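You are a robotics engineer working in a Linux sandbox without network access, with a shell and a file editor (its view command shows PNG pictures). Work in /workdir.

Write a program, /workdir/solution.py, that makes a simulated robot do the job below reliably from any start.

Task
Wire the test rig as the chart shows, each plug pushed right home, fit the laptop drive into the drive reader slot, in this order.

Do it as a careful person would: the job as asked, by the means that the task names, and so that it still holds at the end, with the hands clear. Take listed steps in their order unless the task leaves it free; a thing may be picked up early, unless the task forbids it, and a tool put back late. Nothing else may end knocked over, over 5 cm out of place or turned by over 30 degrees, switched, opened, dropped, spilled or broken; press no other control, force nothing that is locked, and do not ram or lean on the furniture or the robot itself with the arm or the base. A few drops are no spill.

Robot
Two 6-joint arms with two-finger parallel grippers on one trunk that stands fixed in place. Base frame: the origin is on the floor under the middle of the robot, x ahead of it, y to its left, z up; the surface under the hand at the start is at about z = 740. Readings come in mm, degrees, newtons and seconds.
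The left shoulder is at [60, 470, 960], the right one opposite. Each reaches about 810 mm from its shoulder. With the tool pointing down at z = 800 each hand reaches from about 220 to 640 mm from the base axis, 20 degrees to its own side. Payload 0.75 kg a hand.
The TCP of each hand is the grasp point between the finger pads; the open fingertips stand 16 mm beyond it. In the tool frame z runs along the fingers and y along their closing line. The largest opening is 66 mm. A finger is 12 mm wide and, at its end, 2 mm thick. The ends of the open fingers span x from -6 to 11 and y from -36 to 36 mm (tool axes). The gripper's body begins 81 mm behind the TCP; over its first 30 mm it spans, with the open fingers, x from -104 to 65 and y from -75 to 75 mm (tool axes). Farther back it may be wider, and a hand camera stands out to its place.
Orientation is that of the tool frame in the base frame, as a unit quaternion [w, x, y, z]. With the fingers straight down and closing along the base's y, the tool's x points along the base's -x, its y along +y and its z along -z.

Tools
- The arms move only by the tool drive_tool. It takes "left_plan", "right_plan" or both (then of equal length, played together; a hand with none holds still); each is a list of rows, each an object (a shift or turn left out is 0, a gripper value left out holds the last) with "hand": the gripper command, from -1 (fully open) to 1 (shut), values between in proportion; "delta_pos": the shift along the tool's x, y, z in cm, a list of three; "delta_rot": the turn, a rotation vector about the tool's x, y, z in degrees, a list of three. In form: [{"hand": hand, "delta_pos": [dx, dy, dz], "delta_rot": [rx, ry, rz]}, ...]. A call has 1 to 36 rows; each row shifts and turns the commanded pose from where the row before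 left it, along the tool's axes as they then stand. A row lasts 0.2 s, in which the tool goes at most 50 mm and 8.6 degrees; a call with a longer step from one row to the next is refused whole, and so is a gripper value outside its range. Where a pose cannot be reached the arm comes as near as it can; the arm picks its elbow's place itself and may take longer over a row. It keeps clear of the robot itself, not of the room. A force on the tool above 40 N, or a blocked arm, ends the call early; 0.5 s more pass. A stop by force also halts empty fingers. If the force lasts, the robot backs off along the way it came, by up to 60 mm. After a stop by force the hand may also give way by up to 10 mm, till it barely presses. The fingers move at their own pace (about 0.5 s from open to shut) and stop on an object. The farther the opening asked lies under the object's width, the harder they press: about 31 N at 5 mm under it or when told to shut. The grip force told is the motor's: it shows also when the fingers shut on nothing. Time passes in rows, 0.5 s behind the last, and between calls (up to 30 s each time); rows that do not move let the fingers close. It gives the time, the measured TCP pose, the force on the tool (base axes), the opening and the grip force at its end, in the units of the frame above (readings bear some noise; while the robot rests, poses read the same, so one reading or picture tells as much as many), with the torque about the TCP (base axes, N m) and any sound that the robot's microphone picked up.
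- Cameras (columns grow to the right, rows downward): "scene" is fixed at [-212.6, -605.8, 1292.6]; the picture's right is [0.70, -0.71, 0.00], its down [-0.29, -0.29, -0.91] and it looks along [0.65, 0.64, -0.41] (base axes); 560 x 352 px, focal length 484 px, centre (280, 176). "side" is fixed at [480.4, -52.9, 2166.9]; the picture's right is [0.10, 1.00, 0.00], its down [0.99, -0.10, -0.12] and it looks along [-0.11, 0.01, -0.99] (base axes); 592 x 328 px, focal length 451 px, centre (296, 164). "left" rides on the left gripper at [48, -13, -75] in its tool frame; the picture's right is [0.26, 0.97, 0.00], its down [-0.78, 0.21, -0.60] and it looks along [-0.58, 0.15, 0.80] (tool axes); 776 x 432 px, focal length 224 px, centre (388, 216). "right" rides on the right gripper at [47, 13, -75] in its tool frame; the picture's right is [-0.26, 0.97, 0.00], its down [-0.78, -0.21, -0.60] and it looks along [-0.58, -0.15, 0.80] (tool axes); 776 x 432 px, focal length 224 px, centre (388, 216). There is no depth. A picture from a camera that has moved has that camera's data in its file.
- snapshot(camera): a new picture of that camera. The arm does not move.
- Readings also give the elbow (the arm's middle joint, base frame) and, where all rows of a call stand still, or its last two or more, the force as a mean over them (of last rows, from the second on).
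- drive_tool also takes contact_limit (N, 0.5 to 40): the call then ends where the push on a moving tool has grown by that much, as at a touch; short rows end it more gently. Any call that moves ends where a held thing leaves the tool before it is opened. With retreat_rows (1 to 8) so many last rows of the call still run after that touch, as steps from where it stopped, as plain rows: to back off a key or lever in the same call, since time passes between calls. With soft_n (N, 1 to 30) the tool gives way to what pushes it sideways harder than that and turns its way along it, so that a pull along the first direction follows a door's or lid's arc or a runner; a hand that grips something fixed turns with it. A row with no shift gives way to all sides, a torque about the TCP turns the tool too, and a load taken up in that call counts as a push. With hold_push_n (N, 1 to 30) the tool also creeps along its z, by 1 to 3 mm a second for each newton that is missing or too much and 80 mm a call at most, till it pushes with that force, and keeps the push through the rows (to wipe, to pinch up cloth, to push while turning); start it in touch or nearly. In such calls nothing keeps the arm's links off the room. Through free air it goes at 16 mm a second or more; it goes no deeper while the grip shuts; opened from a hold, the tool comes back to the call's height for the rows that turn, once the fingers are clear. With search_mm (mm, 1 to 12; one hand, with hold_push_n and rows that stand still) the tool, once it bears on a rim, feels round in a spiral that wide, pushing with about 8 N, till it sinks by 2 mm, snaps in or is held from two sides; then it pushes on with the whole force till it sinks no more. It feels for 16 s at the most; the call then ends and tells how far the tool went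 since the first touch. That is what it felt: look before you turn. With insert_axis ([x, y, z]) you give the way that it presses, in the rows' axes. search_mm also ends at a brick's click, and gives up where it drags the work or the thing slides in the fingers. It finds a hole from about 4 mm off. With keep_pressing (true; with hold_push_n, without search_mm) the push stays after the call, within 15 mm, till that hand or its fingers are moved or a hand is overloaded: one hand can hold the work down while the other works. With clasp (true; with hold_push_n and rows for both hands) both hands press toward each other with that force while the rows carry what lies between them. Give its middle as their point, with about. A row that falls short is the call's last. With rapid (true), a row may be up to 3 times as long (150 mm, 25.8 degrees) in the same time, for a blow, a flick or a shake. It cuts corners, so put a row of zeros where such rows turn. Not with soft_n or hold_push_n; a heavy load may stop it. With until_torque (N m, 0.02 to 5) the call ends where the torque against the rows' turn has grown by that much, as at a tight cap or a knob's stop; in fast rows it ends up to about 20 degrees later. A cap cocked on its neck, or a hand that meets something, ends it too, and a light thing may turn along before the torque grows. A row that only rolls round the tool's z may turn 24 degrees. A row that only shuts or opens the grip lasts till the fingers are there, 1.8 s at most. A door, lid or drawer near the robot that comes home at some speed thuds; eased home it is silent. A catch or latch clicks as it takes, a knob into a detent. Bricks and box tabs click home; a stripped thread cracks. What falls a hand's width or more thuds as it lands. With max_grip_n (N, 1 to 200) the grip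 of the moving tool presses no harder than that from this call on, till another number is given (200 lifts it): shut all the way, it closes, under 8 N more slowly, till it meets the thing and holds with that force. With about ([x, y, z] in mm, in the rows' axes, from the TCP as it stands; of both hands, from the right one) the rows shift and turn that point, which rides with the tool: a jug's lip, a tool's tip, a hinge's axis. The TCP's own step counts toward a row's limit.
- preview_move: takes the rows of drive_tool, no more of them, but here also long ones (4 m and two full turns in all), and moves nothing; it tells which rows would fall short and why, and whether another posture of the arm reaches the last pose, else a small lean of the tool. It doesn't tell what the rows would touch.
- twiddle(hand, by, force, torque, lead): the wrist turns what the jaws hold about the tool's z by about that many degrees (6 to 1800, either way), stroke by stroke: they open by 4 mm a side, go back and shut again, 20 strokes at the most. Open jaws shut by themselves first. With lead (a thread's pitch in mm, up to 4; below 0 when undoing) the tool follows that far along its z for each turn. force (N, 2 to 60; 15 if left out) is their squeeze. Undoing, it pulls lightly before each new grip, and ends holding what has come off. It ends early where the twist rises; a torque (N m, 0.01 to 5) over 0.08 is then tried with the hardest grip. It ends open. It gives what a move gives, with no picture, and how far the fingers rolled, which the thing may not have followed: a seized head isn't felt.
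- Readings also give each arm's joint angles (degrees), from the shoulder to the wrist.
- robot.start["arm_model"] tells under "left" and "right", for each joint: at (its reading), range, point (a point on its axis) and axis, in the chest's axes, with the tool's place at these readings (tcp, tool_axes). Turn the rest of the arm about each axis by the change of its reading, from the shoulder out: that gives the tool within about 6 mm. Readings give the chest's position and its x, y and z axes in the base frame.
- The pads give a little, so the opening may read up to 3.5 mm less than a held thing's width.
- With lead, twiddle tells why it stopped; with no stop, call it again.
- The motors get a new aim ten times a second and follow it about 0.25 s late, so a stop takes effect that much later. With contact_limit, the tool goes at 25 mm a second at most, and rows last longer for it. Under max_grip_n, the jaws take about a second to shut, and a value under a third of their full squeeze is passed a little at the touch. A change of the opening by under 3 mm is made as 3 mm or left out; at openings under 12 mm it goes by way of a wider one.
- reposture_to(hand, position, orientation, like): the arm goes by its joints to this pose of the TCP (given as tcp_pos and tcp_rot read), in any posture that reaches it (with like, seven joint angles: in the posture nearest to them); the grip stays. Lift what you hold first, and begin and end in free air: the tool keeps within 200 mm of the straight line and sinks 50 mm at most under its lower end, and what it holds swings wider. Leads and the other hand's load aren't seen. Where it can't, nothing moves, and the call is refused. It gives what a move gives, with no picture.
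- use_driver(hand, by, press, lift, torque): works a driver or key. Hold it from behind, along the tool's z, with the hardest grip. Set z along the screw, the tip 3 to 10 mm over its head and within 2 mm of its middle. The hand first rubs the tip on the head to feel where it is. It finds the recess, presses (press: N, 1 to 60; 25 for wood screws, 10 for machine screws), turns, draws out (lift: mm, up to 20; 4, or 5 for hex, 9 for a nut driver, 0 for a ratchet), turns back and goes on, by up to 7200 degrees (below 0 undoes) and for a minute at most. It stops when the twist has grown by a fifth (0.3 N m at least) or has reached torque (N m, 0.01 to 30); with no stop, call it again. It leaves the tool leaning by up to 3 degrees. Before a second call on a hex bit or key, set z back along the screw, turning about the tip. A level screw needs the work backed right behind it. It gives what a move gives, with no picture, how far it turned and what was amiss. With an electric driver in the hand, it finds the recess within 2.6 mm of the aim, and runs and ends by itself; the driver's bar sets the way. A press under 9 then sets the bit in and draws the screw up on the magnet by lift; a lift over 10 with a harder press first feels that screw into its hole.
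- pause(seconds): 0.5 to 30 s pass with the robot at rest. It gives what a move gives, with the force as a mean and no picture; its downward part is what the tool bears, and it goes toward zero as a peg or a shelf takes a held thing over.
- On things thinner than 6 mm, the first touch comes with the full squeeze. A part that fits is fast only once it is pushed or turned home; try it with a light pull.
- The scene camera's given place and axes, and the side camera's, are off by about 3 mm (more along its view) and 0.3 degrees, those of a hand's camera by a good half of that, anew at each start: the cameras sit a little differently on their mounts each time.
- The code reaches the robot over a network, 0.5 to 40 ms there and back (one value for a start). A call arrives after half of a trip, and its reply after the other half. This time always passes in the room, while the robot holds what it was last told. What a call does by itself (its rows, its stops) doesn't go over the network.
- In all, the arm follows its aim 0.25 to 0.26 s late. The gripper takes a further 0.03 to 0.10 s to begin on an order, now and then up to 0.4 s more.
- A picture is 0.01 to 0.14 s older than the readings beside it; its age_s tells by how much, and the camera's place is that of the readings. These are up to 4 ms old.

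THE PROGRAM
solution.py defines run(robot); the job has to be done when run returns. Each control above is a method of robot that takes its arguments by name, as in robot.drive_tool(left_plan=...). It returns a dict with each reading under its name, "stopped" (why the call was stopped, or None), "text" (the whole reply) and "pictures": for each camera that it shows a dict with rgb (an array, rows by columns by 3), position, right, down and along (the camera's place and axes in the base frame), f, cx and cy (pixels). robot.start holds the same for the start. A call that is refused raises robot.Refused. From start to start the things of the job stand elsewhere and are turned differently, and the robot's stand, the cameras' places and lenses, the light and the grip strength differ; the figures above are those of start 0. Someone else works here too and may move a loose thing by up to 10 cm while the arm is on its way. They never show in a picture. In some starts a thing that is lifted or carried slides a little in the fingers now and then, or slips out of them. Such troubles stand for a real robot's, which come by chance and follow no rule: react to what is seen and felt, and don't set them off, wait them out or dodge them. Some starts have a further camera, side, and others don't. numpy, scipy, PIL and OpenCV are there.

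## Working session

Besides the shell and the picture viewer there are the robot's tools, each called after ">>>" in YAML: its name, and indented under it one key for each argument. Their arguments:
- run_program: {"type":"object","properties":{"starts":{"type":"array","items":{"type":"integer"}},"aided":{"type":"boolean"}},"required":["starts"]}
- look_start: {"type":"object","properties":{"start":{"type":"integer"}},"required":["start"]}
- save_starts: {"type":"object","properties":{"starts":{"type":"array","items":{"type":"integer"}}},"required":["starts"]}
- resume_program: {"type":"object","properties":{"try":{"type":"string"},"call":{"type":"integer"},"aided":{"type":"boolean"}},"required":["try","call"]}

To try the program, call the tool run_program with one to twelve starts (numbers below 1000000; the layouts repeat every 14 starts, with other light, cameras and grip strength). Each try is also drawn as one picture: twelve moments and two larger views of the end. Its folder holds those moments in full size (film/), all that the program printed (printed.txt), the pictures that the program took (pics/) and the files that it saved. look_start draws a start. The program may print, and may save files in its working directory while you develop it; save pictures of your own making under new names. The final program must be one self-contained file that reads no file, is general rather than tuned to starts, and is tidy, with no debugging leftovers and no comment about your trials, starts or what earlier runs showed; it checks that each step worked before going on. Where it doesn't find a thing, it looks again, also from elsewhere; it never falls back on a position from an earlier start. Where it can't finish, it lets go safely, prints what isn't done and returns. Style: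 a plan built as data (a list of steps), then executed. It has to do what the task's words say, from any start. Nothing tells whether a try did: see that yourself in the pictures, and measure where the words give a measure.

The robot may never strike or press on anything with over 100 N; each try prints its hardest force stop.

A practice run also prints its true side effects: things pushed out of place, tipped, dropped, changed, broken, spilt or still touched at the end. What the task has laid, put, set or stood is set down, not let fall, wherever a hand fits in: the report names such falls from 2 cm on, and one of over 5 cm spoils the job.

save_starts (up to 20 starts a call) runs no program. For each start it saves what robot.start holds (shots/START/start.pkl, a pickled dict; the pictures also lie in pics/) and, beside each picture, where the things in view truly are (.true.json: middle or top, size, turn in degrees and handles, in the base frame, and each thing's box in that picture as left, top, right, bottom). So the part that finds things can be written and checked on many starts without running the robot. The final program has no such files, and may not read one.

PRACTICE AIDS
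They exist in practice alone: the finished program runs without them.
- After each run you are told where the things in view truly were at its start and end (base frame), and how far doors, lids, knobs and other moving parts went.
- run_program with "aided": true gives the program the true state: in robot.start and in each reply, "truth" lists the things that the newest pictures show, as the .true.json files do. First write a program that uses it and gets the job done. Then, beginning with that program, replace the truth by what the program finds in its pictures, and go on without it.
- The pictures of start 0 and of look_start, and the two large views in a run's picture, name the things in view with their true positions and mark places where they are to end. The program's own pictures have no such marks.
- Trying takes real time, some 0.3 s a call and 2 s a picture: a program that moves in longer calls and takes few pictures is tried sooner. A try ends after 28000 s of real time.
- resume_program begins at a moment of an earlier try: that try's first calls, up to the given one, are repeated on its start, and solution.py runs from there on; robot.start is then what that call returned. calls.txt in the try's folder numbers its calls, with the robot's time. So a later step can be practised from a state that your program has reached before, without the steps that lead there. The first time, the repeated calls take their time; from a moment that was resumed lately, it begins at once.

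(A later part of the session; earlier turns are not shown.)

```bash
cd /workdir && cat src/a_base.py src/b_rig.py
```

```text
"""Wire the test rig as its chart shows, then fit the laptop drive into the drive reader slot.

All places are in the rig's frame, in mm: x runs into the devices' fronts (which lie in x = 0), y along the
rig to the left (the drive reader's socket is at y = 0) and z up from the bench top. The hand cameras find
this frame from the lettering on the fronts, which also calibrates the arms as they work.
"""
import base64
import itertools
from collections import Counter, namedtuple
from contextlib import suppress
from dataclasses import dataclass
from functools import cache, cached_property, partial

import cv2
import numpy as np
from scipy.spatial.transform import Rotation

# ----------------------------------------------------------------------------------------------- geometry

EX, EY, EZ = np.eye(3)
DOWN = np.diag([-1.0, 1.0, -1.0])


def turn(vector):
    """Rotation matrix of a rotation vector in degrees."""
    return cv2.Rodrigues(np.radians(np.asarray(vector, float)))[0]


def turn_of(matrix):
    """Rotation vector in degrees of a rotation matrix."""
    return np.degrees(Rotation.from_matrix(matrix).as_rotvec())


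def norm(vector):
    return float(np.linalg.norm(vector))


def unit(vector):
    return np.asarray(vector, float) / max(norm(vector), 1e-9)


def wrap(angle):
    return (angle + 180.0) % 360.0 - 180.0


def heading(vector):
    return float(np.degrees(np.arctan2(vector[1], vector[0])))


def hand_axes(lean, yaw=0.0):
    """Tool axes with the fingers leaning forward from straight down, then turned about the vertical."""
    return turn(EZ * yaw) @ turn(-EY * lean) @ DOWN


class Pose:
    """A rigid placement: axes R (as columns) and origin p."""

    def __init__(self, R=np.eye(3), p=(0, 0, 0)):
        self.R, self.p = np.array(R, float), np.array(p, float)

    def __matmul__(self, other):
        return Pose(self.R @ other.R, self.R @ other.p + self.p)

    def __call__(self, points):
        return np.asarray(points, float) @ self.R.T + self.p

    @property
    def inv(self):
        return Pose(self.R.T, -self.R.T @ self.p)

    def moved(self, shift=(0, 0, 0), by=(0, 0, 0)):
        """Shifted, and turned about its own origin, along the outer frame's axes."""
        return Pose(turn(by) @ self.R, self.p + shift)

    def minus(self, other):
        """The six numbers for which other.moved() gives this pose."""
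        return np.r_[self.p - other.p, turn_of(self.R @ other.R.T)]


def level(pose, z):
    """The pose laid level at this height."""
    return Pose(turn(EZ * heading(pose.R[:, 0])), [*pose.p[:2], z])


def swung(pose, pivot, shift=(0, 0, 0), by=(0, 0, 0)):
    """The pose turned about a point and shifted, all in its own axes."""
    return pose @ Pose(turn(by), np.add(pivot, shift)) @ Pose(p=-np.asarray(pivot, float))


def lattice(xs, ys, zs):
    return np.array(list(itertools.product(xs, ys, zs)), float)


def jacobian(function, x, step=1e-3):
    value = function(x)
    return value, np.stack([(function(x + d) - value) / step for d in np.eye(len(x)) * step], -1)


class View:
    """A picture with its camera's pose in the rig's frame."""

    def __init__(self, picture, pose):
        self.rgb = np.asarray(picture["rgb"], np.float32)
        self.grey = self.rgb @ np.float32([0.3, 0.55, 0.15])
        self.f = picture["f"]
        self.centre = np.array([picture["cx"], picture["cy"]]) - 0.5
        self.pose = pose
        self.free = np.ones(self.grey.shape, bool)
        self.located = False

    def project(self, points, pose=None):
        pose = pose or self.pose
        local = (np.asarray(points, float) - pose.p) @ pose.R
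        return self.centre + self.f * local[..., :2] / np.maximum(local[..., 2:], 1e-3)

    def rays(self, pixels):
        flat = (np.asarray(pixels, float) - self.centre) / self.f
        return np.concatenate([flat, np.ones_like(flat[..., :1])], -1) @ self.pose.R.T

    def on_plane(self, pixels, axis, level):
        rays = self.rays(pixels)
        return self.pose.p + rays * ((level - self.pose.p[axis]) / rays[..., axis])[..., None]

    def sample(self, image, pixels, outside=0):
        flat = np.clip(pixels, -9, 4000).astype(np.float32)
        if flat.ndim == 2:
            return self.sample(image, flat[None], outside)[0]
        return cv2.remap(image, flat[..., 0], flat[..., 1], cv2.INTER_LINEAR, borderValue=(outside,) * 3)

    @cached_property
    def white(self):
        """The colour of the bare bench top."""
        spots = np.array([(x, y, 0) for x in range(-190, -15, 8) for y in range(-150, 560, 8)], float)
        pixels = self.project(spots)
        colours = self.sample(self.rgb, pixels)[self.sees(pixels)]
        return np.median(colours, 0) if len(colours) > 10 else np.float32([110, 110, 110])

    def sees(self, pixels):
        return self.sample(self.free.astype(np.float32), pixels) > 0.99


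def strokes(start, end, count, trim=0.1):
    """Short pieces, as pairs of points, spread along a straight edge."""
    start, end = np.asarray(start, float), np.asarray(end, float)
    shares = np.linspace(trim, 1 - trim, count)[:, None, None] + np.array([0, 0.01])[:, None]
    return start + shares * (end - start)


Fit = namedtuple("Fit", "x cover found")


def fit_outline(view, shade, outline, spread):
    """Lay an outline on the edges of a shade image, which falls by about 1 from inside it to outside.

    outline(x) gives strokes in pixels, clockwise as seen; x is expected within spread of zero. The fit tells
    for each stroke whether it found its edge (1), missed it (0) or was hidden (nan).
    """
    x, chance = np.zeros(len(spread)), np.random.default_rng(0)
    for scatter, reach in ((1.0, 24), (0.4, 12), (0.15, 6), (0, 3), (0, 2), (0, 2)):
        pairs, J = jacobian(outline, x)
        along = pairs[:, 1] - pairs[:, 0]
        along /= np.linalg.norm(along, axis=1, keepdims=True) + 1e-9
        outward = along[:, ::-1] * [1, -1]
        J = np.einsum("ni,nia->na", outward, J[:, 0])
        steps = np.arange(-reach - 1, reach + 1.1, 0.5)
        grid = pairs[:, :1] + steps[:, None] * outward[:, None]
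        profile = sum(view.sample(shade, grid + k * along[:, None]) for k in (-1, 0, 1)) / 3
        clear = view.sees(grid)
        fall = (profile[:, :-4] - profile[:, 4:]) * (clear[:, :-4] & clear[:, 4:])
        rows, middle = np.arange(len(fall)), 2 * reach
        if scatter:
            trials = np.vstack([0 * x, chance.normal(size=(3000, len(x))) * spread * scatter])
            merit = cv2.GaussianBlur(np.minimum(np.maximum(fall, 0), 0.4), (0, 0), 0.5 + 3 * scatter, sigmaY=0.01)
            merit[:, [0, -1]] = 0
            cells = np.clip(np.round(2 * J @ trials.T).astype(int) + middle, 0, 2 * middle)
            prior = (((x + trials) / spread) ** 2).sum(1)
            x = x + trials[np.argmax(merit[rows[:, None], cells].mean(0) - 0.002 * prior)]
            continue
        peak = np.argmax(fall * np.exp(-(steps[2:-2] / (1.5 * reach)) ** 2), 1).clip(1, 2 * middle - 1)
        before, top, after = (fall[rows, peak + k] for k in (-1, 0, 1))
        miss = steps[peak + 2] + 0.5 * np.clip((before - after) / (2 * (before + after - 2 * top) - 1e-6), -1, 1)
        seen = clear[:, middle - 2:middle + 7].all(1)
        weight = seen * np.clip(top / 0.3, 0, 1) ** 2 * (top > 0.08) / 0.4 ** 2
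        step = 0 * x
        for slack in (2.0, 1.0, 0.7, 0.7):
            trust = weight / (1 + ((miss - J @ step) / slack) ** 2) ** 2
            H = (J.T * trust) @ J + np.diag(spread ** -2.0)
            step = np.linalg.solve(H, J.T @ (trust * miss) - x / spread ** 2)
        x = x + step
    return Fit(x, np.linalg.inv(H), np.where(seen, (top > 0.1) & (np.abs(miss - J @ step) < 0.9), np.nan))


# ------------------------------------------------------------------------------------------------ the rig

SOCKET_Z = 38.0
Device = namedtuple("Device", "left right top shade ink")
DEVICES = {
    "monitor": Device(558, 410, 71, 42, 185),
    "power unit": Device(391, 309, 81, 136, 36),
    "test computer": Device(289, 71, 76, 65, 165),
    "drive reader": Device(49, -49, 71, 54, 165),
    "router": Device(-71, -169, 71, 135, 36),
}
Socket = namedtuple("Socket", "y width height")
SOCKETS = {
    ("monitor", "VIDEO"): Socket(440, 15.2, 5.6),
    ("power unit", "12 V"): Socket(371, 6.5, None),
    ("power unit", "19 V"): Socket(329, 6.5, None),
    ("test computer", "VIDEO"): Socket(264, 15.2, 5.6),
    ("test computer", "DC IN"): Socket(222, 6.5, None),
    ("test computer", "USB 2"): Socket(180, 13.2, 5.6),
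    ("test computer", "USB 3"): Socket(138, 13.2, 5.6),
    ("test computer", "LAN"): Socket(96, 12.9, 9.1),
    ("drive reader", "DATA"): Socket(0, 13.2, 5.6),
    ("router", "LAN"): Socket(-96, 12.9, 9.1),
    ("router", "WAN"): Socket(-144, 12.9, 9.1),
}
LETTERING = """
@INK@
"""


class Fronts:
    """A drawing of the devices' fronts, by which a hand camera finds where it is."""

    LEFT, TOP, STEP = 570.0, 88.0, 0.5

    def __init__(self):
        ink = cv2.imdecode(np.frombuffer(base64.b64decode(LETTERING), np.uint8), cv2.IMREAD_GRAYSCALE) > 0
        y, z = np.meshgrid(self.LEFT - 0.25 * np.arange(ink.shape[1]), self.TOP - 0.25 * np.arange(ink.shape[0]))
        fine = np.full(ink.shape, 90, np.float32)
        for device in DEVICES.values():
            face = (y < device.left + 3) & (y > device.right - 3)
            fine[face] = np.where(ink[face], device.ink, device.shade)
        for socket in SOCKETS.values():
            across, up = np.abs(y - socket.y), np.abs(z - SOCKET_Z)
            beyond = (np.maximum(across - socket.width / 2, up - socket.height / 2) if socket.height
                      else np.hypot(across, up) - socket.width / 2)
            for rim, shade in ((0.6, 125), (0.0, 33)):
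                fine += (shade - fine) * np.clip(0.5 - (beyond - rim) / 0.25, 0, 1).astype(np.float32)
        self.drawing = cv2.GaussianBlur(fine, (0, 0), 0.8)[::2, ::2]
        self.grid = np.stack([0 * y, y, z], -1)[::2, ::2]
        self.patches = [self._window(s.y, SOCKET_Z, s.width + 5, (s.height or s.width) + 4) for s in SOCKETS.values()]
        words = cv2.morphologyEx(ink.astype(np.uint8), cv2.MORPH_CLOSE, np.ones((1, 25), np.uint8))
        for left, top, width, height, _ in cv2.connectedComponentsWithStats(words)[2][1:] / 4:
            headroom = 1.5 if top > 28 else 0.0
            for middle in np.linspace(left + 4.5, left + width - 4.5, max(2, int(width / 6))):
                self.patches.append(self._window(self.LEFT - middle, self.TOP - top - (height + 1.5 - headroom) / 2,
                                                 12, height + 1.5 + headroom))
        self.middles = np.array([self.grid[patch].mean((0, 1)) for patch in self.patches])
        self.sift = cv2.SIFT_create(contrastThreshold=0.02)
        self.keys = self.sift.detectAndCompute(cv2.GaussianBlur(self.drawing, (0, 0), 1.0).astype(np.uint8), None)

    def _window(self, y, z, width, height):
        rows = np.round((self.TOP - z + np.array([-height, height]) / 2) / self.STEP).astype(int)
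        columns = np.round((self.LEFT - y + np.array([-width, width]) / 2) / self.STEP).astype(int)
        return slice(rows[0], rows[1] + 1), slice(columns[0], columns[1] + 1)

    def _flatten(self, view, pose, margin):
        """The picture as it falls on the plane of the fronts, with a margin of so many cells all round."""
        corner = np.array([0, self.LEFT, self.TOP]) + (EY + EZ) * margin * self.STEP
        lens = np.array([[view.f, 0, view.centre[0]], [0, view.f, view.centre[1]], [0, 0, 1]])
        warp = lens @ pose.R.T @ np.c_[-EY * self.STEP, -EZ * self.STEP, corner - pose.p]
        size = self.drawing.shape[1] + 2 * margin, self.drawing.shape[0] + 2 * margin
        return cv2.warpPerspective(view.grey, warp, size, flags=cv2.INTER_CUBIC | cv2.WARP_INVERSE_MAP), corner

    def _match(self, view, pose, reach):
        """For each patch in sight: its place, where it shows on the plane, and how well it fits there."""
        margin = int(reach / self.STEP) + 2
        flat, _ = self._flatten(view, pose, margin)
        pixels = view.project(self.middles, pose)
        blurs = [1 / np.maximum(np.linalg.norm(view.project(self.middles + axis, pose) - pixels, axis=1), 0.05)
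                 for axis in (EY, EZ)]
        usable = (blurs[0] < 2.2) & (blurs[1] < 2.6)
        for dy, dz in itertools.product((-1, 1), repeat=2):
            usable &= view.sees(view.project(self.middles + [0, 5 * dy, 4 * dz], pose))
        found = []
        for k in np.flatnonzero(usable):
            rows, columns = self.patches[k]
            wide = self.drawing[rows.start - 8:rows.stop + 8, columns.start - 8:columns.stop + 8]
            patch = cv2.GaussianBlur(wide, (0, 0), 1.2 * blurs[0][k], sigmaY=1.2 * blurs[1][k])[8:-8, 8:-8]
            area = flat[rows.start:rows.stop + 2 * margin, columns.start:columns.stop + 2 * margin]
            score = cv2.matchTemplate(area, patch, cv2.TM_CCOEFF_NORMED)
            r, c = np.unravel_index(np.argmax(score), score.shape)
            if score[r, c] > 0.72 and 0 < r < 2 * margin and 0 < c < 2 * margin:
                offset = [(a - b) / (2 * (a + b - 2 * top) - 1e-9)
                          for a, top, b in (score[r, c - 1:c + 2], score[r - 1:r + 2, c])]
                shift = (np.array([0, c + offset[0], r + offset[1]]) - [0, margin, margin]) * self.STEP
                found.append((self.middles[k], self.middles[k] - shift, score[r, c]))
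        return [np.array(column) for column in zip(*found)]

    @staticmethod
    def _consensus(places, shown, tolerance):
        """The largest set of matches that one shift, turn and stretch of the plane explains."""
        a, b = places[:, 1] + 1j * places[:, 2], shown[:, 1] + 1j * shown[:, 2]
        i, j = np.triu_indices(len(a))
        apart = np.abs(a[i] - a[j]) > 12
        factor = np.where(apart, (b[i] - b[j]) / np.where(apart, a[i] - a[j], 1), 1)
        miss = np.abs(b[i, None] + factor[:, None] * (a - a[i, None]) - b)
        agree = (miss < tolerance + 0.015 * np.abs(a - a[i, None])) & (np.abs(factor - 1) < 0.3)[:, None]
        return agree[np.argmax(agree.sum(1))]

    @staticmethod
    def _solve(view, prior, spread, pose, places, pixels, noise):
        """The camera pose that best fits the matches and the prior, its covariance, and the matches kept."""
        x = pose.minus(prior)
        for slack in (30, 10, 5, 3, 2.5, 2.5):
            miss, J = jacobian(lambda v: (view.project(places, prior.moved(v[:3], v[3:])) - pixels) / noise[:, None], x)
            weight = 1 / (1 + (miss ** 2).sum(1) / slack ** 2) ** 2
            H = np.einsum("n,nia,nib->ab", weight, J, J) + np.diag(spread ** -2.0)
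            x = x - np.linalg.solve(H, np.einsum("n,nia,ni->a", weight, J, miss) + x / spread ** 2)
        return prior.moved(x[:3], x[3:]), np.linalg.inv(H), weight > 0.2

    def locate(self, view, doubt):
        """Correct the view's pose, which may be so many mm off. Tells whether the fronts were recognised."""
        prior = pose = view.pose
        spread = np.repeat([doubt, doubt / 3], 3).astype(float)
        for reach in (3 + 2 * doubt, 2.5, 1.5):
            found = self._match(view, pose, reach)
            if not found or len(found[0]) < 4:
                return False
            keep = self._consensus(found[0], found[1], 1.2) if reach > 3 else slice(None)
            places, shown, score = (column[keep] for column in found)
            pose, cover, kept = self._solve(view, prior, spread, pose, places, view.project(shown, pose),
                                            0.12 + 1.5 * (1 - score))
        if kept.sum() < 5 or np.ptp(places[kept, 1]) < 20 or score[kept].mean() < 0.82:
            return False
        view.pose, view.cover, view.matches, view.located = pose, cover, places[kept], True
        return True

    def search(self, view):
        """Like locate, for a view whose pose is only roughly known."""
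        margin = 150
        flat, corner = self._flatten(view, view.pose, margin)
        keys, marks = self.sift.detectAndCompute(np.clip(flat, 0, 255).astype(np.uint8), None)
        if marks is None or len(keys) < 10:
            return False
        pairs = [m for near in cv2.BFMatcher().knnMatch(self.keys[1], marks, k=2) for m in near
                 if abs(wrap(self.keys[0][m.queryIdx].angle - keys[m.trainIdx].angle)) < 20
                 and 0.7 < self.keys[0][m.queryIdx].size / keys[m.trainIdx].size < 1.4]
        pairs = sorted(pairs, key=lambda m: m.distance)[:160]
        if len(pairs) < 8:
            return False
        places = [0, self.LEFT, self.TOP] - self.STEP * np.array([(0, *self.keys[0][m.queryIdx].pt) for m in pairs])
        shown = corner - self.STEP * np.array([(0, *keys[m.trainIdx].pt) for m in pairs])
        keep = self._consensus(places, shown, 1.5)
        rough = view.pose
        prior = rough.moved((places - shown)[keep].mean(0))
        view.pose = self._solve(view, prior, np.repeat([25.0, 4.0], 3), prior, places[keep],
                                view.project(shown[keep]), np.full(keep.sum(), 0.7))[0]
        if self.locate(view, 4) and self.locate(view, 4) and len(view.matches) >= 12:
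            return True
        view.pose, view.located = rough, False
        return False
```

```bash
cd /workdir && cat src/c_arm.py src/d_plug.py src/e_drive.py
```

```text
# ----------------------------------------------------------------------------------------------- the arms

JOINTS = [0, 1, 3, 4, 5, 6]
STIFFNESS = np.array([4.3, 4.3, 4.8, 1.2, 3.0, 1.0])  # N m per degree
WORKING_POSTURE = np.array([52.0, 42, 87, -45, 37, 87])
BENCH_Z = 740.0
TIP_Z, TIP_X = 15.6, (-1.1, 8.7)
MOUNTS = {"left": Pose(turn([-31.15, -24.0, 72.43]), [47.3, -12.5, -75.4]),
          "right": Pose(turn([-25.67, -33.38, 100.78]), [47.3, 12.5, -75.4])}
FINGER = [np.array(piece, float) for piece in (
    [(8.7, 0, 15.6), (-1.1, 0, 15.6), (8.7, 2.3, 15.6), (18.7, 22.7, -33), (-27, 7.3, -56), (6, 7, -58)],
    [(x, y, z) for x, z in ((25, -58), (28, -50), (25, -41), (18, -36), (8, -35), (-1, -43)) for y in (5, 26.5)],
    list(itertools.product((-23, 18.5), (8, 29), (-49, -68))))]


class Trouble(Exception):
    """A step that cannot be done."""


class Arm:
    """One arm with its hand camera.

    Its joint readings are a few degrees off and its camera a few mm; both errors, and the rig's place, are
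    estimated from every picture in which the fronts are recognised. Its joints trail their command by
    friction, so each move first takes up that play in the direction in which the joint is to go.
    """

    def __init__(self, robot, side):
        self.robot, self.side, start = robot, side, robot.start
        self.sign = 1 if side == "left" else -1
        model = start["arm_model"][side]
        chest = Pose(np.transpose(start["chest axes"]), start["chest position"])
        self.zero, self.limits = np.array(model["at"])[JOINTS], np.array(model["range"])[JOINTS]
        self.pivots = chest(np.array(model["point"])[JOINTS])
        self.axes = np.array([chest.R @ unit(model["axis"][k]) for k in JOINTS])
        self.home = chest @ Pose(turn(turn_of(np.transpose(model["tool_axes"]))), model["tcp"])
        self.state = np.r_[np.zeros(12), 500, -220, BENCH_Z, 0]
        self.cover = np.diag(np.r_[1.5, 1.5, 1.5, 4, 1.5, 2.5, 1, 1, 3, 0.2, 0.2, 0.2, 30, 100, 5, 1] ** 2)
        self.grip = -1.0
        self.lag = np.zeros(6)
        self.note(start)
        self.seen_at = self.q

    def chain(self, q):
        """The tool's pose in the base frame at these joint angles, and each joint's axis and pivot."""
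        pose, axes, pivots = Pose(), [], []
        for axis, pivot, angle in zip(self.axes, self.pivots, q - self.zero):
            axes.append(pose.R @ axis)
            pivots.append(pose(pivot))
            R = turn(axis * angle)
            pose = pose @ Pose(R, pivot - R @ pivot)
        return pose @ self.home, np.array(axes), np.array(pivots)

    def solve(self, target, q):
        """Joint angles near q for a pose in the base frame, and by how many mm they fall short of it."""
        scale = np.array([1, 1, 1, 3, 3, 3])
        for _ in range(40):
            pose, axes, pivots = self.chain(q)
            miss = target.minus(pose) * scale
            if norm(miss) < 0.02:
                break
            J = np.vstack([np.radians(np.cross(axes, pose.p - pivots)).T, axes.T]) * scale[:, None]
            step = np.linalg.solve(J.T @ J + 0.02 * np.eye(6), J.T @ miss)
            q = np.clip(q + step * min(1, 25 / max(norm(step), 1e-9)), self.limits[:, 0] + 3, self.limits[:, 1] - 3)
        return q, norm(miss)

    def rig(self, state):
        return Pose(turn(EZ * state[15]), state[12:15])

    def mount(self, state):
        return MOUNTS[self.side] @ Pose(turn(state[9:12]), state[6:9])

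    def tool_for(self, state):
        return self.rig(state).inv @ self.chain(self.q + state[:6])[0]

    @property
    def tool(self):
        return self.tool_for(self.state)

    @property
    def middle(self):
        """The y of the robot's middle."""
        return -self.state[13]

    def joints_for(self, target, q):
        q, short = self.solve(self.rig(self.state) @ target, q + self.state[:6])
        return q - self.state[:6], short

    def reaches(self, target, bend=48):
        """Whether the tool gets to this pose with the elbow still bent by so many degrees."""
        q, short = self.joints_for(target, WORKING_POSTURE)
        return short < 0.5 and q[2] > bend

    def play(self, q):
        """How far each joint's command is ahead of it while it turns down, and while it turns up."""
        pose, axes, pivots = self.chain(q)
        ends = np.array([pivots[1], pivots[2], pivots[4], pose.p])
        levers = (ends[:-1] + ends[1:]) / 2 - pivots[1]
        load = abs(np.cross(np.array([0.8, 0.9, 0.9]) @ levers, EZ) @ axes[1]) * 9.81e-3
        return (np.array([-0.14, 0.9 - 0.3 * load, -0.55, -0.15, -0.15, -0.15]),
                np.array([0.17, 2.0 - 0.15 * load, 0.4, 0.15, 0.15, 0.15]))

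    def note(self, reply):
        """Take in a reply's readings."""
        w, x, y, z = reply[self.side + "_tcp_rot"]
        read = Pose(Rotation.from_quat([x, y, z, w]).as_matrix(), reply[self.side + "_tcp_pos"])
        q = np.array(reply[self.side + "_joint angles"])[JOINTS]
        pose, axes, pivots = self.chain(q)
        J = np.vstack([np.radians(np.cross(axes, pose.p - pivots)).T, axes.T])
        self.q = q + np.linalg.solve(J.T @ J + np.eye(6), J.T @ read.minus(pose))
        self.opening = reply[self.side + "_opening"]
        self.force = np.array(reply[self.side + "_contact_force"])
        self.stopped = reply.get("stopped")
        self.reply = reply

    def drive(self, rows, **options):
        self.note(self.robot.drive_tool(**{self.side + "_plan": rows}, **options))
        if "commanded pose is now the measured" in (self.stopped or ""):
            self.lag = np.mean(self.play(self.q), 0)

    def still(self, count):
        return [{"hand": self.grip}] * count

    def rows_for(self, step, longest):
        """Rows of so many mm at most that move the command by a step given in its own axes."""
        parts = int(max(norm(step.p), 4 * norm(turn_of(step.R))) / longest) + 1
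        piece = turn_of(step.R) / parts
        return [{"hand": self.grip, "delta_pos": (turn(-piece * k) @ step.p / parts / 10).tolist(),
                 "delta_rot": piece.tolist()} for k in range(parts)]

    def open_to(self, width):
        self.grip = float(np.clip(1 - width / 33, -1, 1))
        self.drive(self.still(3))

    def go(self, *targets, pace=25.0, opening=None, **options):
        """Move the tool along straight lines through these poses, so many mm to a row, easing in at the end."""
        if opening is not None:
            self.grip = float(np.clip(1 - opening / 33, -1, 1))
        q, lag, pose = self.q, self.lag, self.tool
        aim, rows, ways = self.chain(q + lag)[0], [], np.zeros(6)
        for target in targets:
            left = np.inf
            while left > 0:
                gap = target.minus(pose)
                length = max(norm(gap[:3]), 4 * norm(gap[3:]), 1e-6)
                stride = min(pace, max(0.5 * length, 2.0) if target is targets[-1] else pace)
                left, gap = length - stride, gap * min(1, stride / length)
                pose = pose.moved(gap[:3], gap[3:])
                wanted, short = self.joints_for(pose, q)
                if short > 2:
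                    raise Trouble(f"the {self.side} arm cannot reach there")
                low, high = self.play(wanted)
                moves = np.abs(wanted - q) > 0.03
                ways = np.where(moves, np.sign(wanted - q), ways)
                lag = np.where(ways > 0, high, np.where(ways < 0, low, np.clip(lag, low, high)))
                q = np.where(moves, wanted, q)
                step = aim.inv @ self.chain(q + lag)[0]
                rows += self.rows_for(step, np.clip(1.5 * stride, 6, 32))
                aim = aim @ step
        rows += self.still(1)
        before, planned = self.q, q + lag
        for k in range(0, len(rows), 36):
            self.drive(rows[k:k + 36], **options)
            if self.stopped:
                break
        low, high = self.play(self.q)
        turned = ways * (self.q - before) > 0.06
        self.lag = np.clip(np.where(turned, lag, planned - self.q), low - 0.3, high + 0.3)
        self.record(before, q, planned, ways)

    def record(self, *args):
        pass

    def shift(self, vector, point=(0, 0, 0), care=(1, 1, 1), pace=1.5, free=True):
        """Move a point that rides with the tool by a small step, without a commanded turn, which would jolt it."""
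        pose, axes, pivots = self.chain(self.q)
        per_mm = np.linalg.inv(np.vstack([np.radians(np.cross(axes, pose.p - pivots)).T, axes.T]))[:, :3]
        true, axes, pivots = self.chain(self.q + self.state[:6])
        effect = np.radians(np.cross(axes, true(point) - pivots)) @ self.rig(self.state).R
        low, high = self.play(self.q)
        best, chance = np.asarray(vector, float), np.random.default_rng(0)
        for scatter in (8, 3, 1, 0.3):
            trials = np.vstack([best, best + scatter * chance.normal(size=(1500, 3))])
            lag = self.lag + trials @ per_mm.T
            moved = lag - np.clip(lag, low, high)
            cost = ((((moved @ effect - vector) * care) ** 2).sum(1) + 0.5 * ((moved @ axes) ** 2).sum(1)
                    + 0.005 * ((trials - vector) ** 2).sum(1))
            best = trials[np.argmin(cost)]
        count = min(int(norm(best) / pace) + 1, 34)
        step = self.chain(self.q + self.lag)[0].R.T @ best / count / 10
        before, planned = self.q, self.q + self.lag + per_mm @ best
        self.drive([{"hand": self.grip, "delta_pos": step.tolist()}] * count + self.still(1))
        ways = np.sign(per_mm @ best)
        if free:
            edge = np.where(ways > 0, high, low)
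            self.lag = np.where(ways * (self.q - before) > 0.1, edge, np.clip(planned - self.q, low, high))
        elif not self.stopped:
            self.lag = planned - self.q
        self.record(before, before + moved[np.argmin(cost)], planned, ways)  # dbg

    def press(self, force, point):
        """Push with this force through a point that rides with the tool, each joint's command leading by its share."""
        true, axes, pivots = self.chain(self.q + self.state[:6])
        force, levers = self.rig(self.state).R @ force, np.cross(axes, true(point) - pivots)
        ways = np.linalg.solve(np.vstack([np.radians(levers).T, axes.T]), np.r_[unit(force), 0, 0, 0])
        low, high = self.play(self.q)
        lag = low + (high - low) * np.clip(0.5 + ways / 0.06, 0, 1) + levers @ force / 1000 / STIFFNESS
        step, planned = self.chain(self.q + self.lag)[0].inv @ self.chain(self.q + lag)[0], self.q + lag
        self.drive(self.rows_for(step, 3.0) + self.still(1))
        if not self.stopped:
            self.lag = planned - self.q

    def settle(self, place, point=(0, 0, 0), care=(1, 1, 1), within=0.6, tries=4):
        """Shift until a point that rides with the tool is so many mm from a place. Tells whether it got there."""
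        for attempt in range(tries + 1):
            miss = place - self.tool(point)
            if norm(miss * care) < within:
                return True
            if attempt < tries:
                self.shift(miss, point, care)
        return False

    def update(self, miss, noise):
        """A Kalman step: miss(state) should be zero but for noise with this covariance."""
        state = self.state
        value, H = jacobian(miss, state)
        if value @ np.linalg.solve(H @ self.cover @ H.T + noise, value) > 16:  # a joint has shifted in its backlash
            self.cover[:6, :6] += 0.5 ** 2 * np.eye(6)
        for _ in range(3):
            value, H = jacobian(miss, state)
            gain = self.cover @ H.T @ np.linalg.inv(H @ self.cover @ H.T + noise)
            state = self.state - gain @ (value + H @ (self.state - state))
        self.state, self.cover = state, self.cover - gain @ H @ self.cover

    def snapshot(self):
        """A picture with the camera's expected pose; the fingers are masked."""
        view = View(self.robot.snapshot(camera=self.side)["pictures"][self.side], self.tool @ self.mount(self.state))
        hidden = np.zeros(view.grey.shape, np.uint8)
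        for piece, side in itertools.product(FINGER, (-1, 1)):
            pixels = view.project((piece + EY * self.opening / 2) * [1, side, 1], self.mount(self.state))
            cv2.fillConvexPoly(hidden, cv2.convexHull(np.round(pixels.clip(-3000, 3000)).astype(np.int32)), 1)
        view.free = cv2.dilate(hidden, np.ones((3, 3), np.uint8)) == 0
        return view

    def find_fingers(self):
        """Measure the camera's place on its mount from the fingers' outline against a light background."""
        view = self.snapshot()
        view.free[:] = True
        front, back, base, ridge = (8.7, 0, 15.6), (-1.1, 0, 15.6), (-22.8, 6.1, -44.1), (13.8, 12.7, -9.1)
        edges = np.vstack([strokes(front, back, 6, 0.25), strokes(back, base, 14),
                           strokes(ridge, (8.7, 2.3, 15.6), 10)]) + EY * self.opening / 2
        edges = np.vstack([edges[:, ::-1], edges * [1, -1, 1]])
        spread = np.array([1, 1, 3.5, 0.2, 0.2, 0.2])
        fit = fit_outline(view, -view.grey / 60, lambda x: view.project(edges, self.mount(np.r_[np.zeros(6), x])),
                          spread)
        if np.nanmean(fit.found) < 0.8:
            return False
        self.update(lambda state: state[6:12] - fit.x, 2 * fit.cover)
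        return True

    def look(self, fronts):
        """A picture; where it shows the fronts, its pose and the arm's calibration are corrected by them."""
        view = self.snapshot()
        self.cover[:6, :6] += np.diag(0.03 ** 2 + (0.006 * np.abs(self.q - self.seen_at)) ** 2)
        self.seen_at = self.q
        camera = lambda state: self.tool_for(state) @ self.mount(state)
        H = jacobian(lambda state: camera(state)(EZ * 120), self.state)[1]
        doubt = 1.0 + 2 * np.sqrt(np.trace(H @ self.cover @ H.T))
        expected = view.pose
        if doubt < 12 and fronts.locate(view, doubt) or fronts.search(view):
            noise = 2 * view.cover + np.diag(np.repeat([0.2, 0.08], 3) ** 2)
            self.update(lambda state: camera(state).minus(view.pose), noise)
            view.surprise, view.raw = view.pose.minus(expected), view.pose
            view.pose = camera(self.state)
        view.doubt = doubt
        return view


# ---------------------------------------------------------------------------------------------- the plugs

BOOT_WIDTH, CABLE_WIDTH = 7.3, 4.5
Sight = namedtuple("Sight", "pose quality")


def best_sight(measure, guesses, enough):
    """Measure from one guess after another, until the fit is good enough. Gives the best sight."""
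    best = Sight(None, -1)
    for guess in guesses:
        best = max(best, measure(guess), key=lambda sight: sight.quality)
        if best.quality > enough:
            break
    return best


def fit_solid(view, shade, edges, pose, spread, least_seen):
    """Fit the pose of a thing by its edges. The quality is the share that is found of those in sight."""
    def placed(x):
        return pose @ Pose(turn(x[3:]), x[:3])

    fit = fit_outline(view, shade, lambda x: view.project(placed(x)(edges)), np.array(spread, float))
    return Sight(placed(fit.x), np.nansum(fit.found) / max(np.isfinite(fit.found).sum(), least_seen * len(edges), 12))


class Plug:
    """A kind of plug. Its frame lies in the middle of its body's front face, with x towards the nose."""

    def __init__(self, tint, length, width, height, nose, corner=0.8, seat=-0.5):
        self.tint, self.length, self.width, self.height = np.float32(tint), length, width, height
        self.nose, self.seat = nose, seat
        angles = np.radians(np.arange(7.5, 360, 15))
        ring = np.c_[0 * angles, np.cos(angles), np.sin(angles)]
        core = np.sign(ring) * [0, width / 2 - corner, height / 2 - corner]
        sections = (0, 0.8), (0.25, 0.25), (0.8, 0), (length - 0.8, 0), (length - 0.25, 0.25), (length, 0.8)
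        self.body = np.vstack([core + ring * (corner - inset) - EX * depth for depth, inset in sections])
        self.boot = np.vstack([ring * BOOT_WIDTH / 2 - EX * length, ring * 2.8 - EX * (length + 10.5)])

    def shade(self, view):
        """An image that is about 1 higher on this plug than on the bench."""
        return view.rgb / view.white @ self.tint

    def edges(self, view, pose):
        """Strokes along the outline of body and boot, in the plug's frame."""
        hulls = []
        for solid in (self.body, self.boot):
            pixels = view.project(pose(solid)).astype(np.float32)
            order = cv2.convexHull(pixels, returnPoints=False)[:, 0]
            hulls.append((solid[np.r_[order, order[0]]], pixels[np.r_[order, order[0]]]))
        found = []
        for (points, pixels), (_, other) in zip(hulls, hulls[::-1]):
            run = np.r_[0, np.cumsum(np.linalg.norm(np.diff(pixels, axis=0), axis=1))]
            stops = np.linspace(0, run[-1], int(np.clip(run[-1] / 2, 20, 80)), endpoint=False)[:, None] + [-1.5, 0, 0.02, 1.5]
            walk = np.stack([np.interp(stops, run, column, period=run[-1]) for column in points.T], -1)
            seen = view.project(pose(walk))
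            steps = np.diff(seen @ [1, 1j], axis=1)
            straight = np.abs(np.angle(steps[:, 2] / steps[:, 0])) < 0.4
            apart = np.array([cv2.pointPolygonTest(other, tuple(pixel), True) < -2 for pixel in seen[:, 1]])
            found.append(walk[straight & apart & (walk[:, 1, 0] > self.boot[-1, 0] + 1)][:, 1:3])
        return np.vstack(found)

    def measure(self, view, pose, spread, least_seen=0.6):
        """The pose that lays the outline on the picture, within so many mm and degrees along the plug's own axes."""
        return fit_solid(view, self.shade(view), self.edges(view, pose), pose, spread, least_seen)

    def mask(self, view):
        """For each pixel, from 0 to 1, whether it has this lead's colour."""
        light = view.rgb / view.white
        if self.tint.sum() < -1:
            return np.clip((0.5 - light.max(2)) / 0.15, 0, 1) * np.clip(3 - 10 * np.ptp(light, axis=2) / 0.5, 0, 1)
        return np.clip(light @ self.tint / (light.mean(2) + 0.1) / 0.4 - 0.9, 0, 1)

    def find(self, view):
        """The poses of the plugs of this kind that the picture shows lying on the bench, the best first."""
        mask, cell = self.mask(view) * view.free, 1.5
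        spots = np.stack(np.meshgrid(np.arange(-190, 12, cell), np.arange(-330, 650, cell), [0], indexing="ij"), -1)[:, :, 0]
        spots = spots[:, np.abs(spots[0, :, 1] - view.pose.p[1]) < 300]
        plan = np.minimum(*(view.sample(mask, view.project(spots + EZ * (self.height / 2 + k))) for k in (-2, 2)))
        offsets = (np.arange(-22, 23)[:, None] + 1j * np.arange(-22, 23)) * cell
        yaws, scores = np.arange(0, 360, 10), []
        for yaw in yaws:
            local = offsets * np.exp(-1j * np.radians(yaw))
            along, across = local.real, np.abs(local.imag)
            beyond = np.maximum(np.abs(along) - self.length / 2, across - self.width / 2)
            body, boot = beyond < -1, (along < 0) & (beyond > 0) & (beyond < 10) & (across < 2)
            around = (beyond > 3) & (beyond < 8) & ((along > 0) | (across > 6))
            scores.append(cv2.filter2D(plan, -1, 0.85 * body / body.sum() + 0.15 * boot / boot.sum() - around / around.sum()))
        best, found = np.max(scores, 0), []
        for _ in range(8):
            peak = np.unravel_index(np.argmax(best), best.shape)
            if best[peak] < 0.55:
                break
            yaw = yaws[np.argmax([score[peak] for score in scores])]
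            best[np.linalg.norm(spots - spots[peak], axis=2) < 15] = 0
            tries = []
            for way in (yaw, yaw + 180):
                pose = Pose(turn(EZ * way), spots[peak] + EZ * self.height / 2) @ Pose(p=EX * self.length / 2)
                tries.append(self.measure(view, pose, (3, 2, 0.3, 1, 1, 7)))
            found.append(max(tries, key=lambda sight: sight.quality))
        kept = []
        for sight in sorted(found, key=lambda sight: -sight.quality):
            if sight.quality > 0.72 and all(norm(self.middle(sight.pose) - self.middle(pose)) > 24 for pose in kept):
                kept.append(sight.pose)
        return kept

    def handles(self, view, pose):
        """Where the lead can be gripped, from this plug's body back along its cable: level poses and widths."""
        found = [(pose @ Pose(p=-EX * depth), self.width) for depth in (5, 14, 23)]
        found.append((pose @ Pose(p=-EX * (self.length + 9)), BOOT_WIDTH))
        here, mask = pose @ Pose(p=-EX * (self.length + 10)), self.mask(view)
        ahead = lattice(range(-12, -2, 2), (-1, 0, 1), [3 - self.height / 2])
        for _ in range(10):
            ways = [here @ Pose(turn(EZ * angle)) for angle in sorted(range(-42, 43, 6), key=abs)]
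            shares = [view.sample(mask, view.project(way(ahead))).mean() for way in ways]
            if max(shares) < 0.4:
                break
            here = ways[np.argmax(shares)] @ Pose(p=-EX * 7)
            found.append((here, CABLE_WIDTH))
        return found

    def resting(self, pose):
        """A measured pose without its roll, and down on the bench unless it is seen well above it."""
        pitch = np.clip(-np.degrees(np.arcsin(pose.R[2, 0])), -15, 15)
        pose = level(pose, pose.p[2]) @ Pose(turn(EY * pitch))
        return pose.moved(-EZ * min(pose(self.body)[:, 2].min(), 1.5))

    def middle(self, pose):
        return pose(-EX * (self.length / 2 + 3))

    def is_covered(self, view, pose):
        """Whether another lead runs over this plug's body."""
        top = pose(lattice(np.arange(-self.length, -1, 1.5), (-3, 0, 3), [self.height / 2]))
        return (view.sample(other_leads(view, self), view.project(top)) > 0.5).sum() > 3

    def misfit(self, pose, socket):
        """How far a plug stands proud or askew in a socket: under 1 if it is right home."""
        x, y, z, _, pitch, yaw = pose.minus(socket)
        return max(self.seat - x, abs(y) / 1.3, abs(z) / 1.3, abs(pitch) / 2.8, abs(yaw) / 2.8)


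PLUGS = {"black": Plug([-0.55, -0.55, -0.55], 31, 19.3, 11, 10),
         "red": Plug([1.5, -0.75, -0.75], 30, 11.7, 11.7, 10, corner=5.85, seat=1.2),
         "blue": Plug([-1.0, -0.5, 1.5], 29, 15.4, 10, 10.5),
         "green": Plug([-1.2, 2.4, -1.2], 27, 14.4, 13, 14.5)}


def other_leads(view, *plugs):
    """For each pixel, from 0 to 1, whether it shows a lead other than those of these plugs."""
    return np.float32(np.max([other.mask(view) for other in PLUGS.values() if other not in plugs], 0) * view.free)


# ---------------------------------------------------------------------------------------------- the drive

# The drive's frame lies in its middle, with z up and the label facing -x.
DRIVE_SIZE = np.array([7.0, 70.0, 100.0])
DRIVE_FOOT = np.array([0, 0, -50.0])
LABEL = np.array([(-3.5, 29, -38), (-3.5, 29, 42.3), (-3.5, -29, 42.3), (-3.5, -29, -38)])
STANDING_Z = 55.0
SEATED = Pose(p=[44, 0, 121])
SLOT_DEPTH = 20.0


def measure_drive(view, pose, spread, lowest=-50):
    """The drive's pose by the outline of its label, of which all below a level is hidden."""
    edges = np.vstack([strokes(a, b, 20) for a, b in zip(LABEL, np.roll(LABEL, -1, 0))])
    return fit_solid(view, view.rgb[..., 0] / view.white[0] * 1.3, edges[edges[:, 0, 2] > lowest], pose, spread, 0.5)


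def find_drive(view, level, xs, ys, yaws):
    """The upright drive, sought at these places by its label's orange stripe, or None."""
    light = cv2.GaussianBlur(view.rgb / view.white, (0, 0), 1.0)
    red, green, blue = np.moveaxis(light, 2, 0)
    orange = np.clip((red - blue) / red.clip(0.3) / 0.5, 0, 1) * (np.abs(green / red.clip(0.3) - 0.55) < 0.2)
    paper = np.clip(light.min(2) / 0.8, 0, 1)
    probes = [(orange, 1.0, (18, 25), (-10, 5, 20, 35)), (orange, -1.0, (9, 34), (-10, 5, 20, 35)),
              (paper, 0.7, (-25, -10, 8), (-10, 20, 36)), (paper, -0.7, (-25, -10, 5, 20), (46,)),
              (paper, -0.3, (-32,), (0, 20, 40))]
    places = np.stack(np.meshgrid(xs, ys, [level]), -1).reshape(-1, 1, 3)
    scores = np.zeros((len(yaws), len(places)))
    for score, yaw in zip(scores, yaws):
        for image, weight, across, up in probes:
            points = np.array(list(itertools.product([-3.5], across, up))) @ turn(EZ * yaw).T
            score += weight * view.sample(np.float32(image * view.free), view.project(places + points)).mean(1)
    way, place = np.unravel_index(np.argmax(scores), scores.shape)
    sight = measure_drive(view, Pose(turn(EZ * yaws[way]), places[place, 0]), (4, 4, 0.5, 0.7, 0.7, 8), -15)
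    return sight if scores[way, place] > 0.8 and sight.quality > 0.7 else None
```

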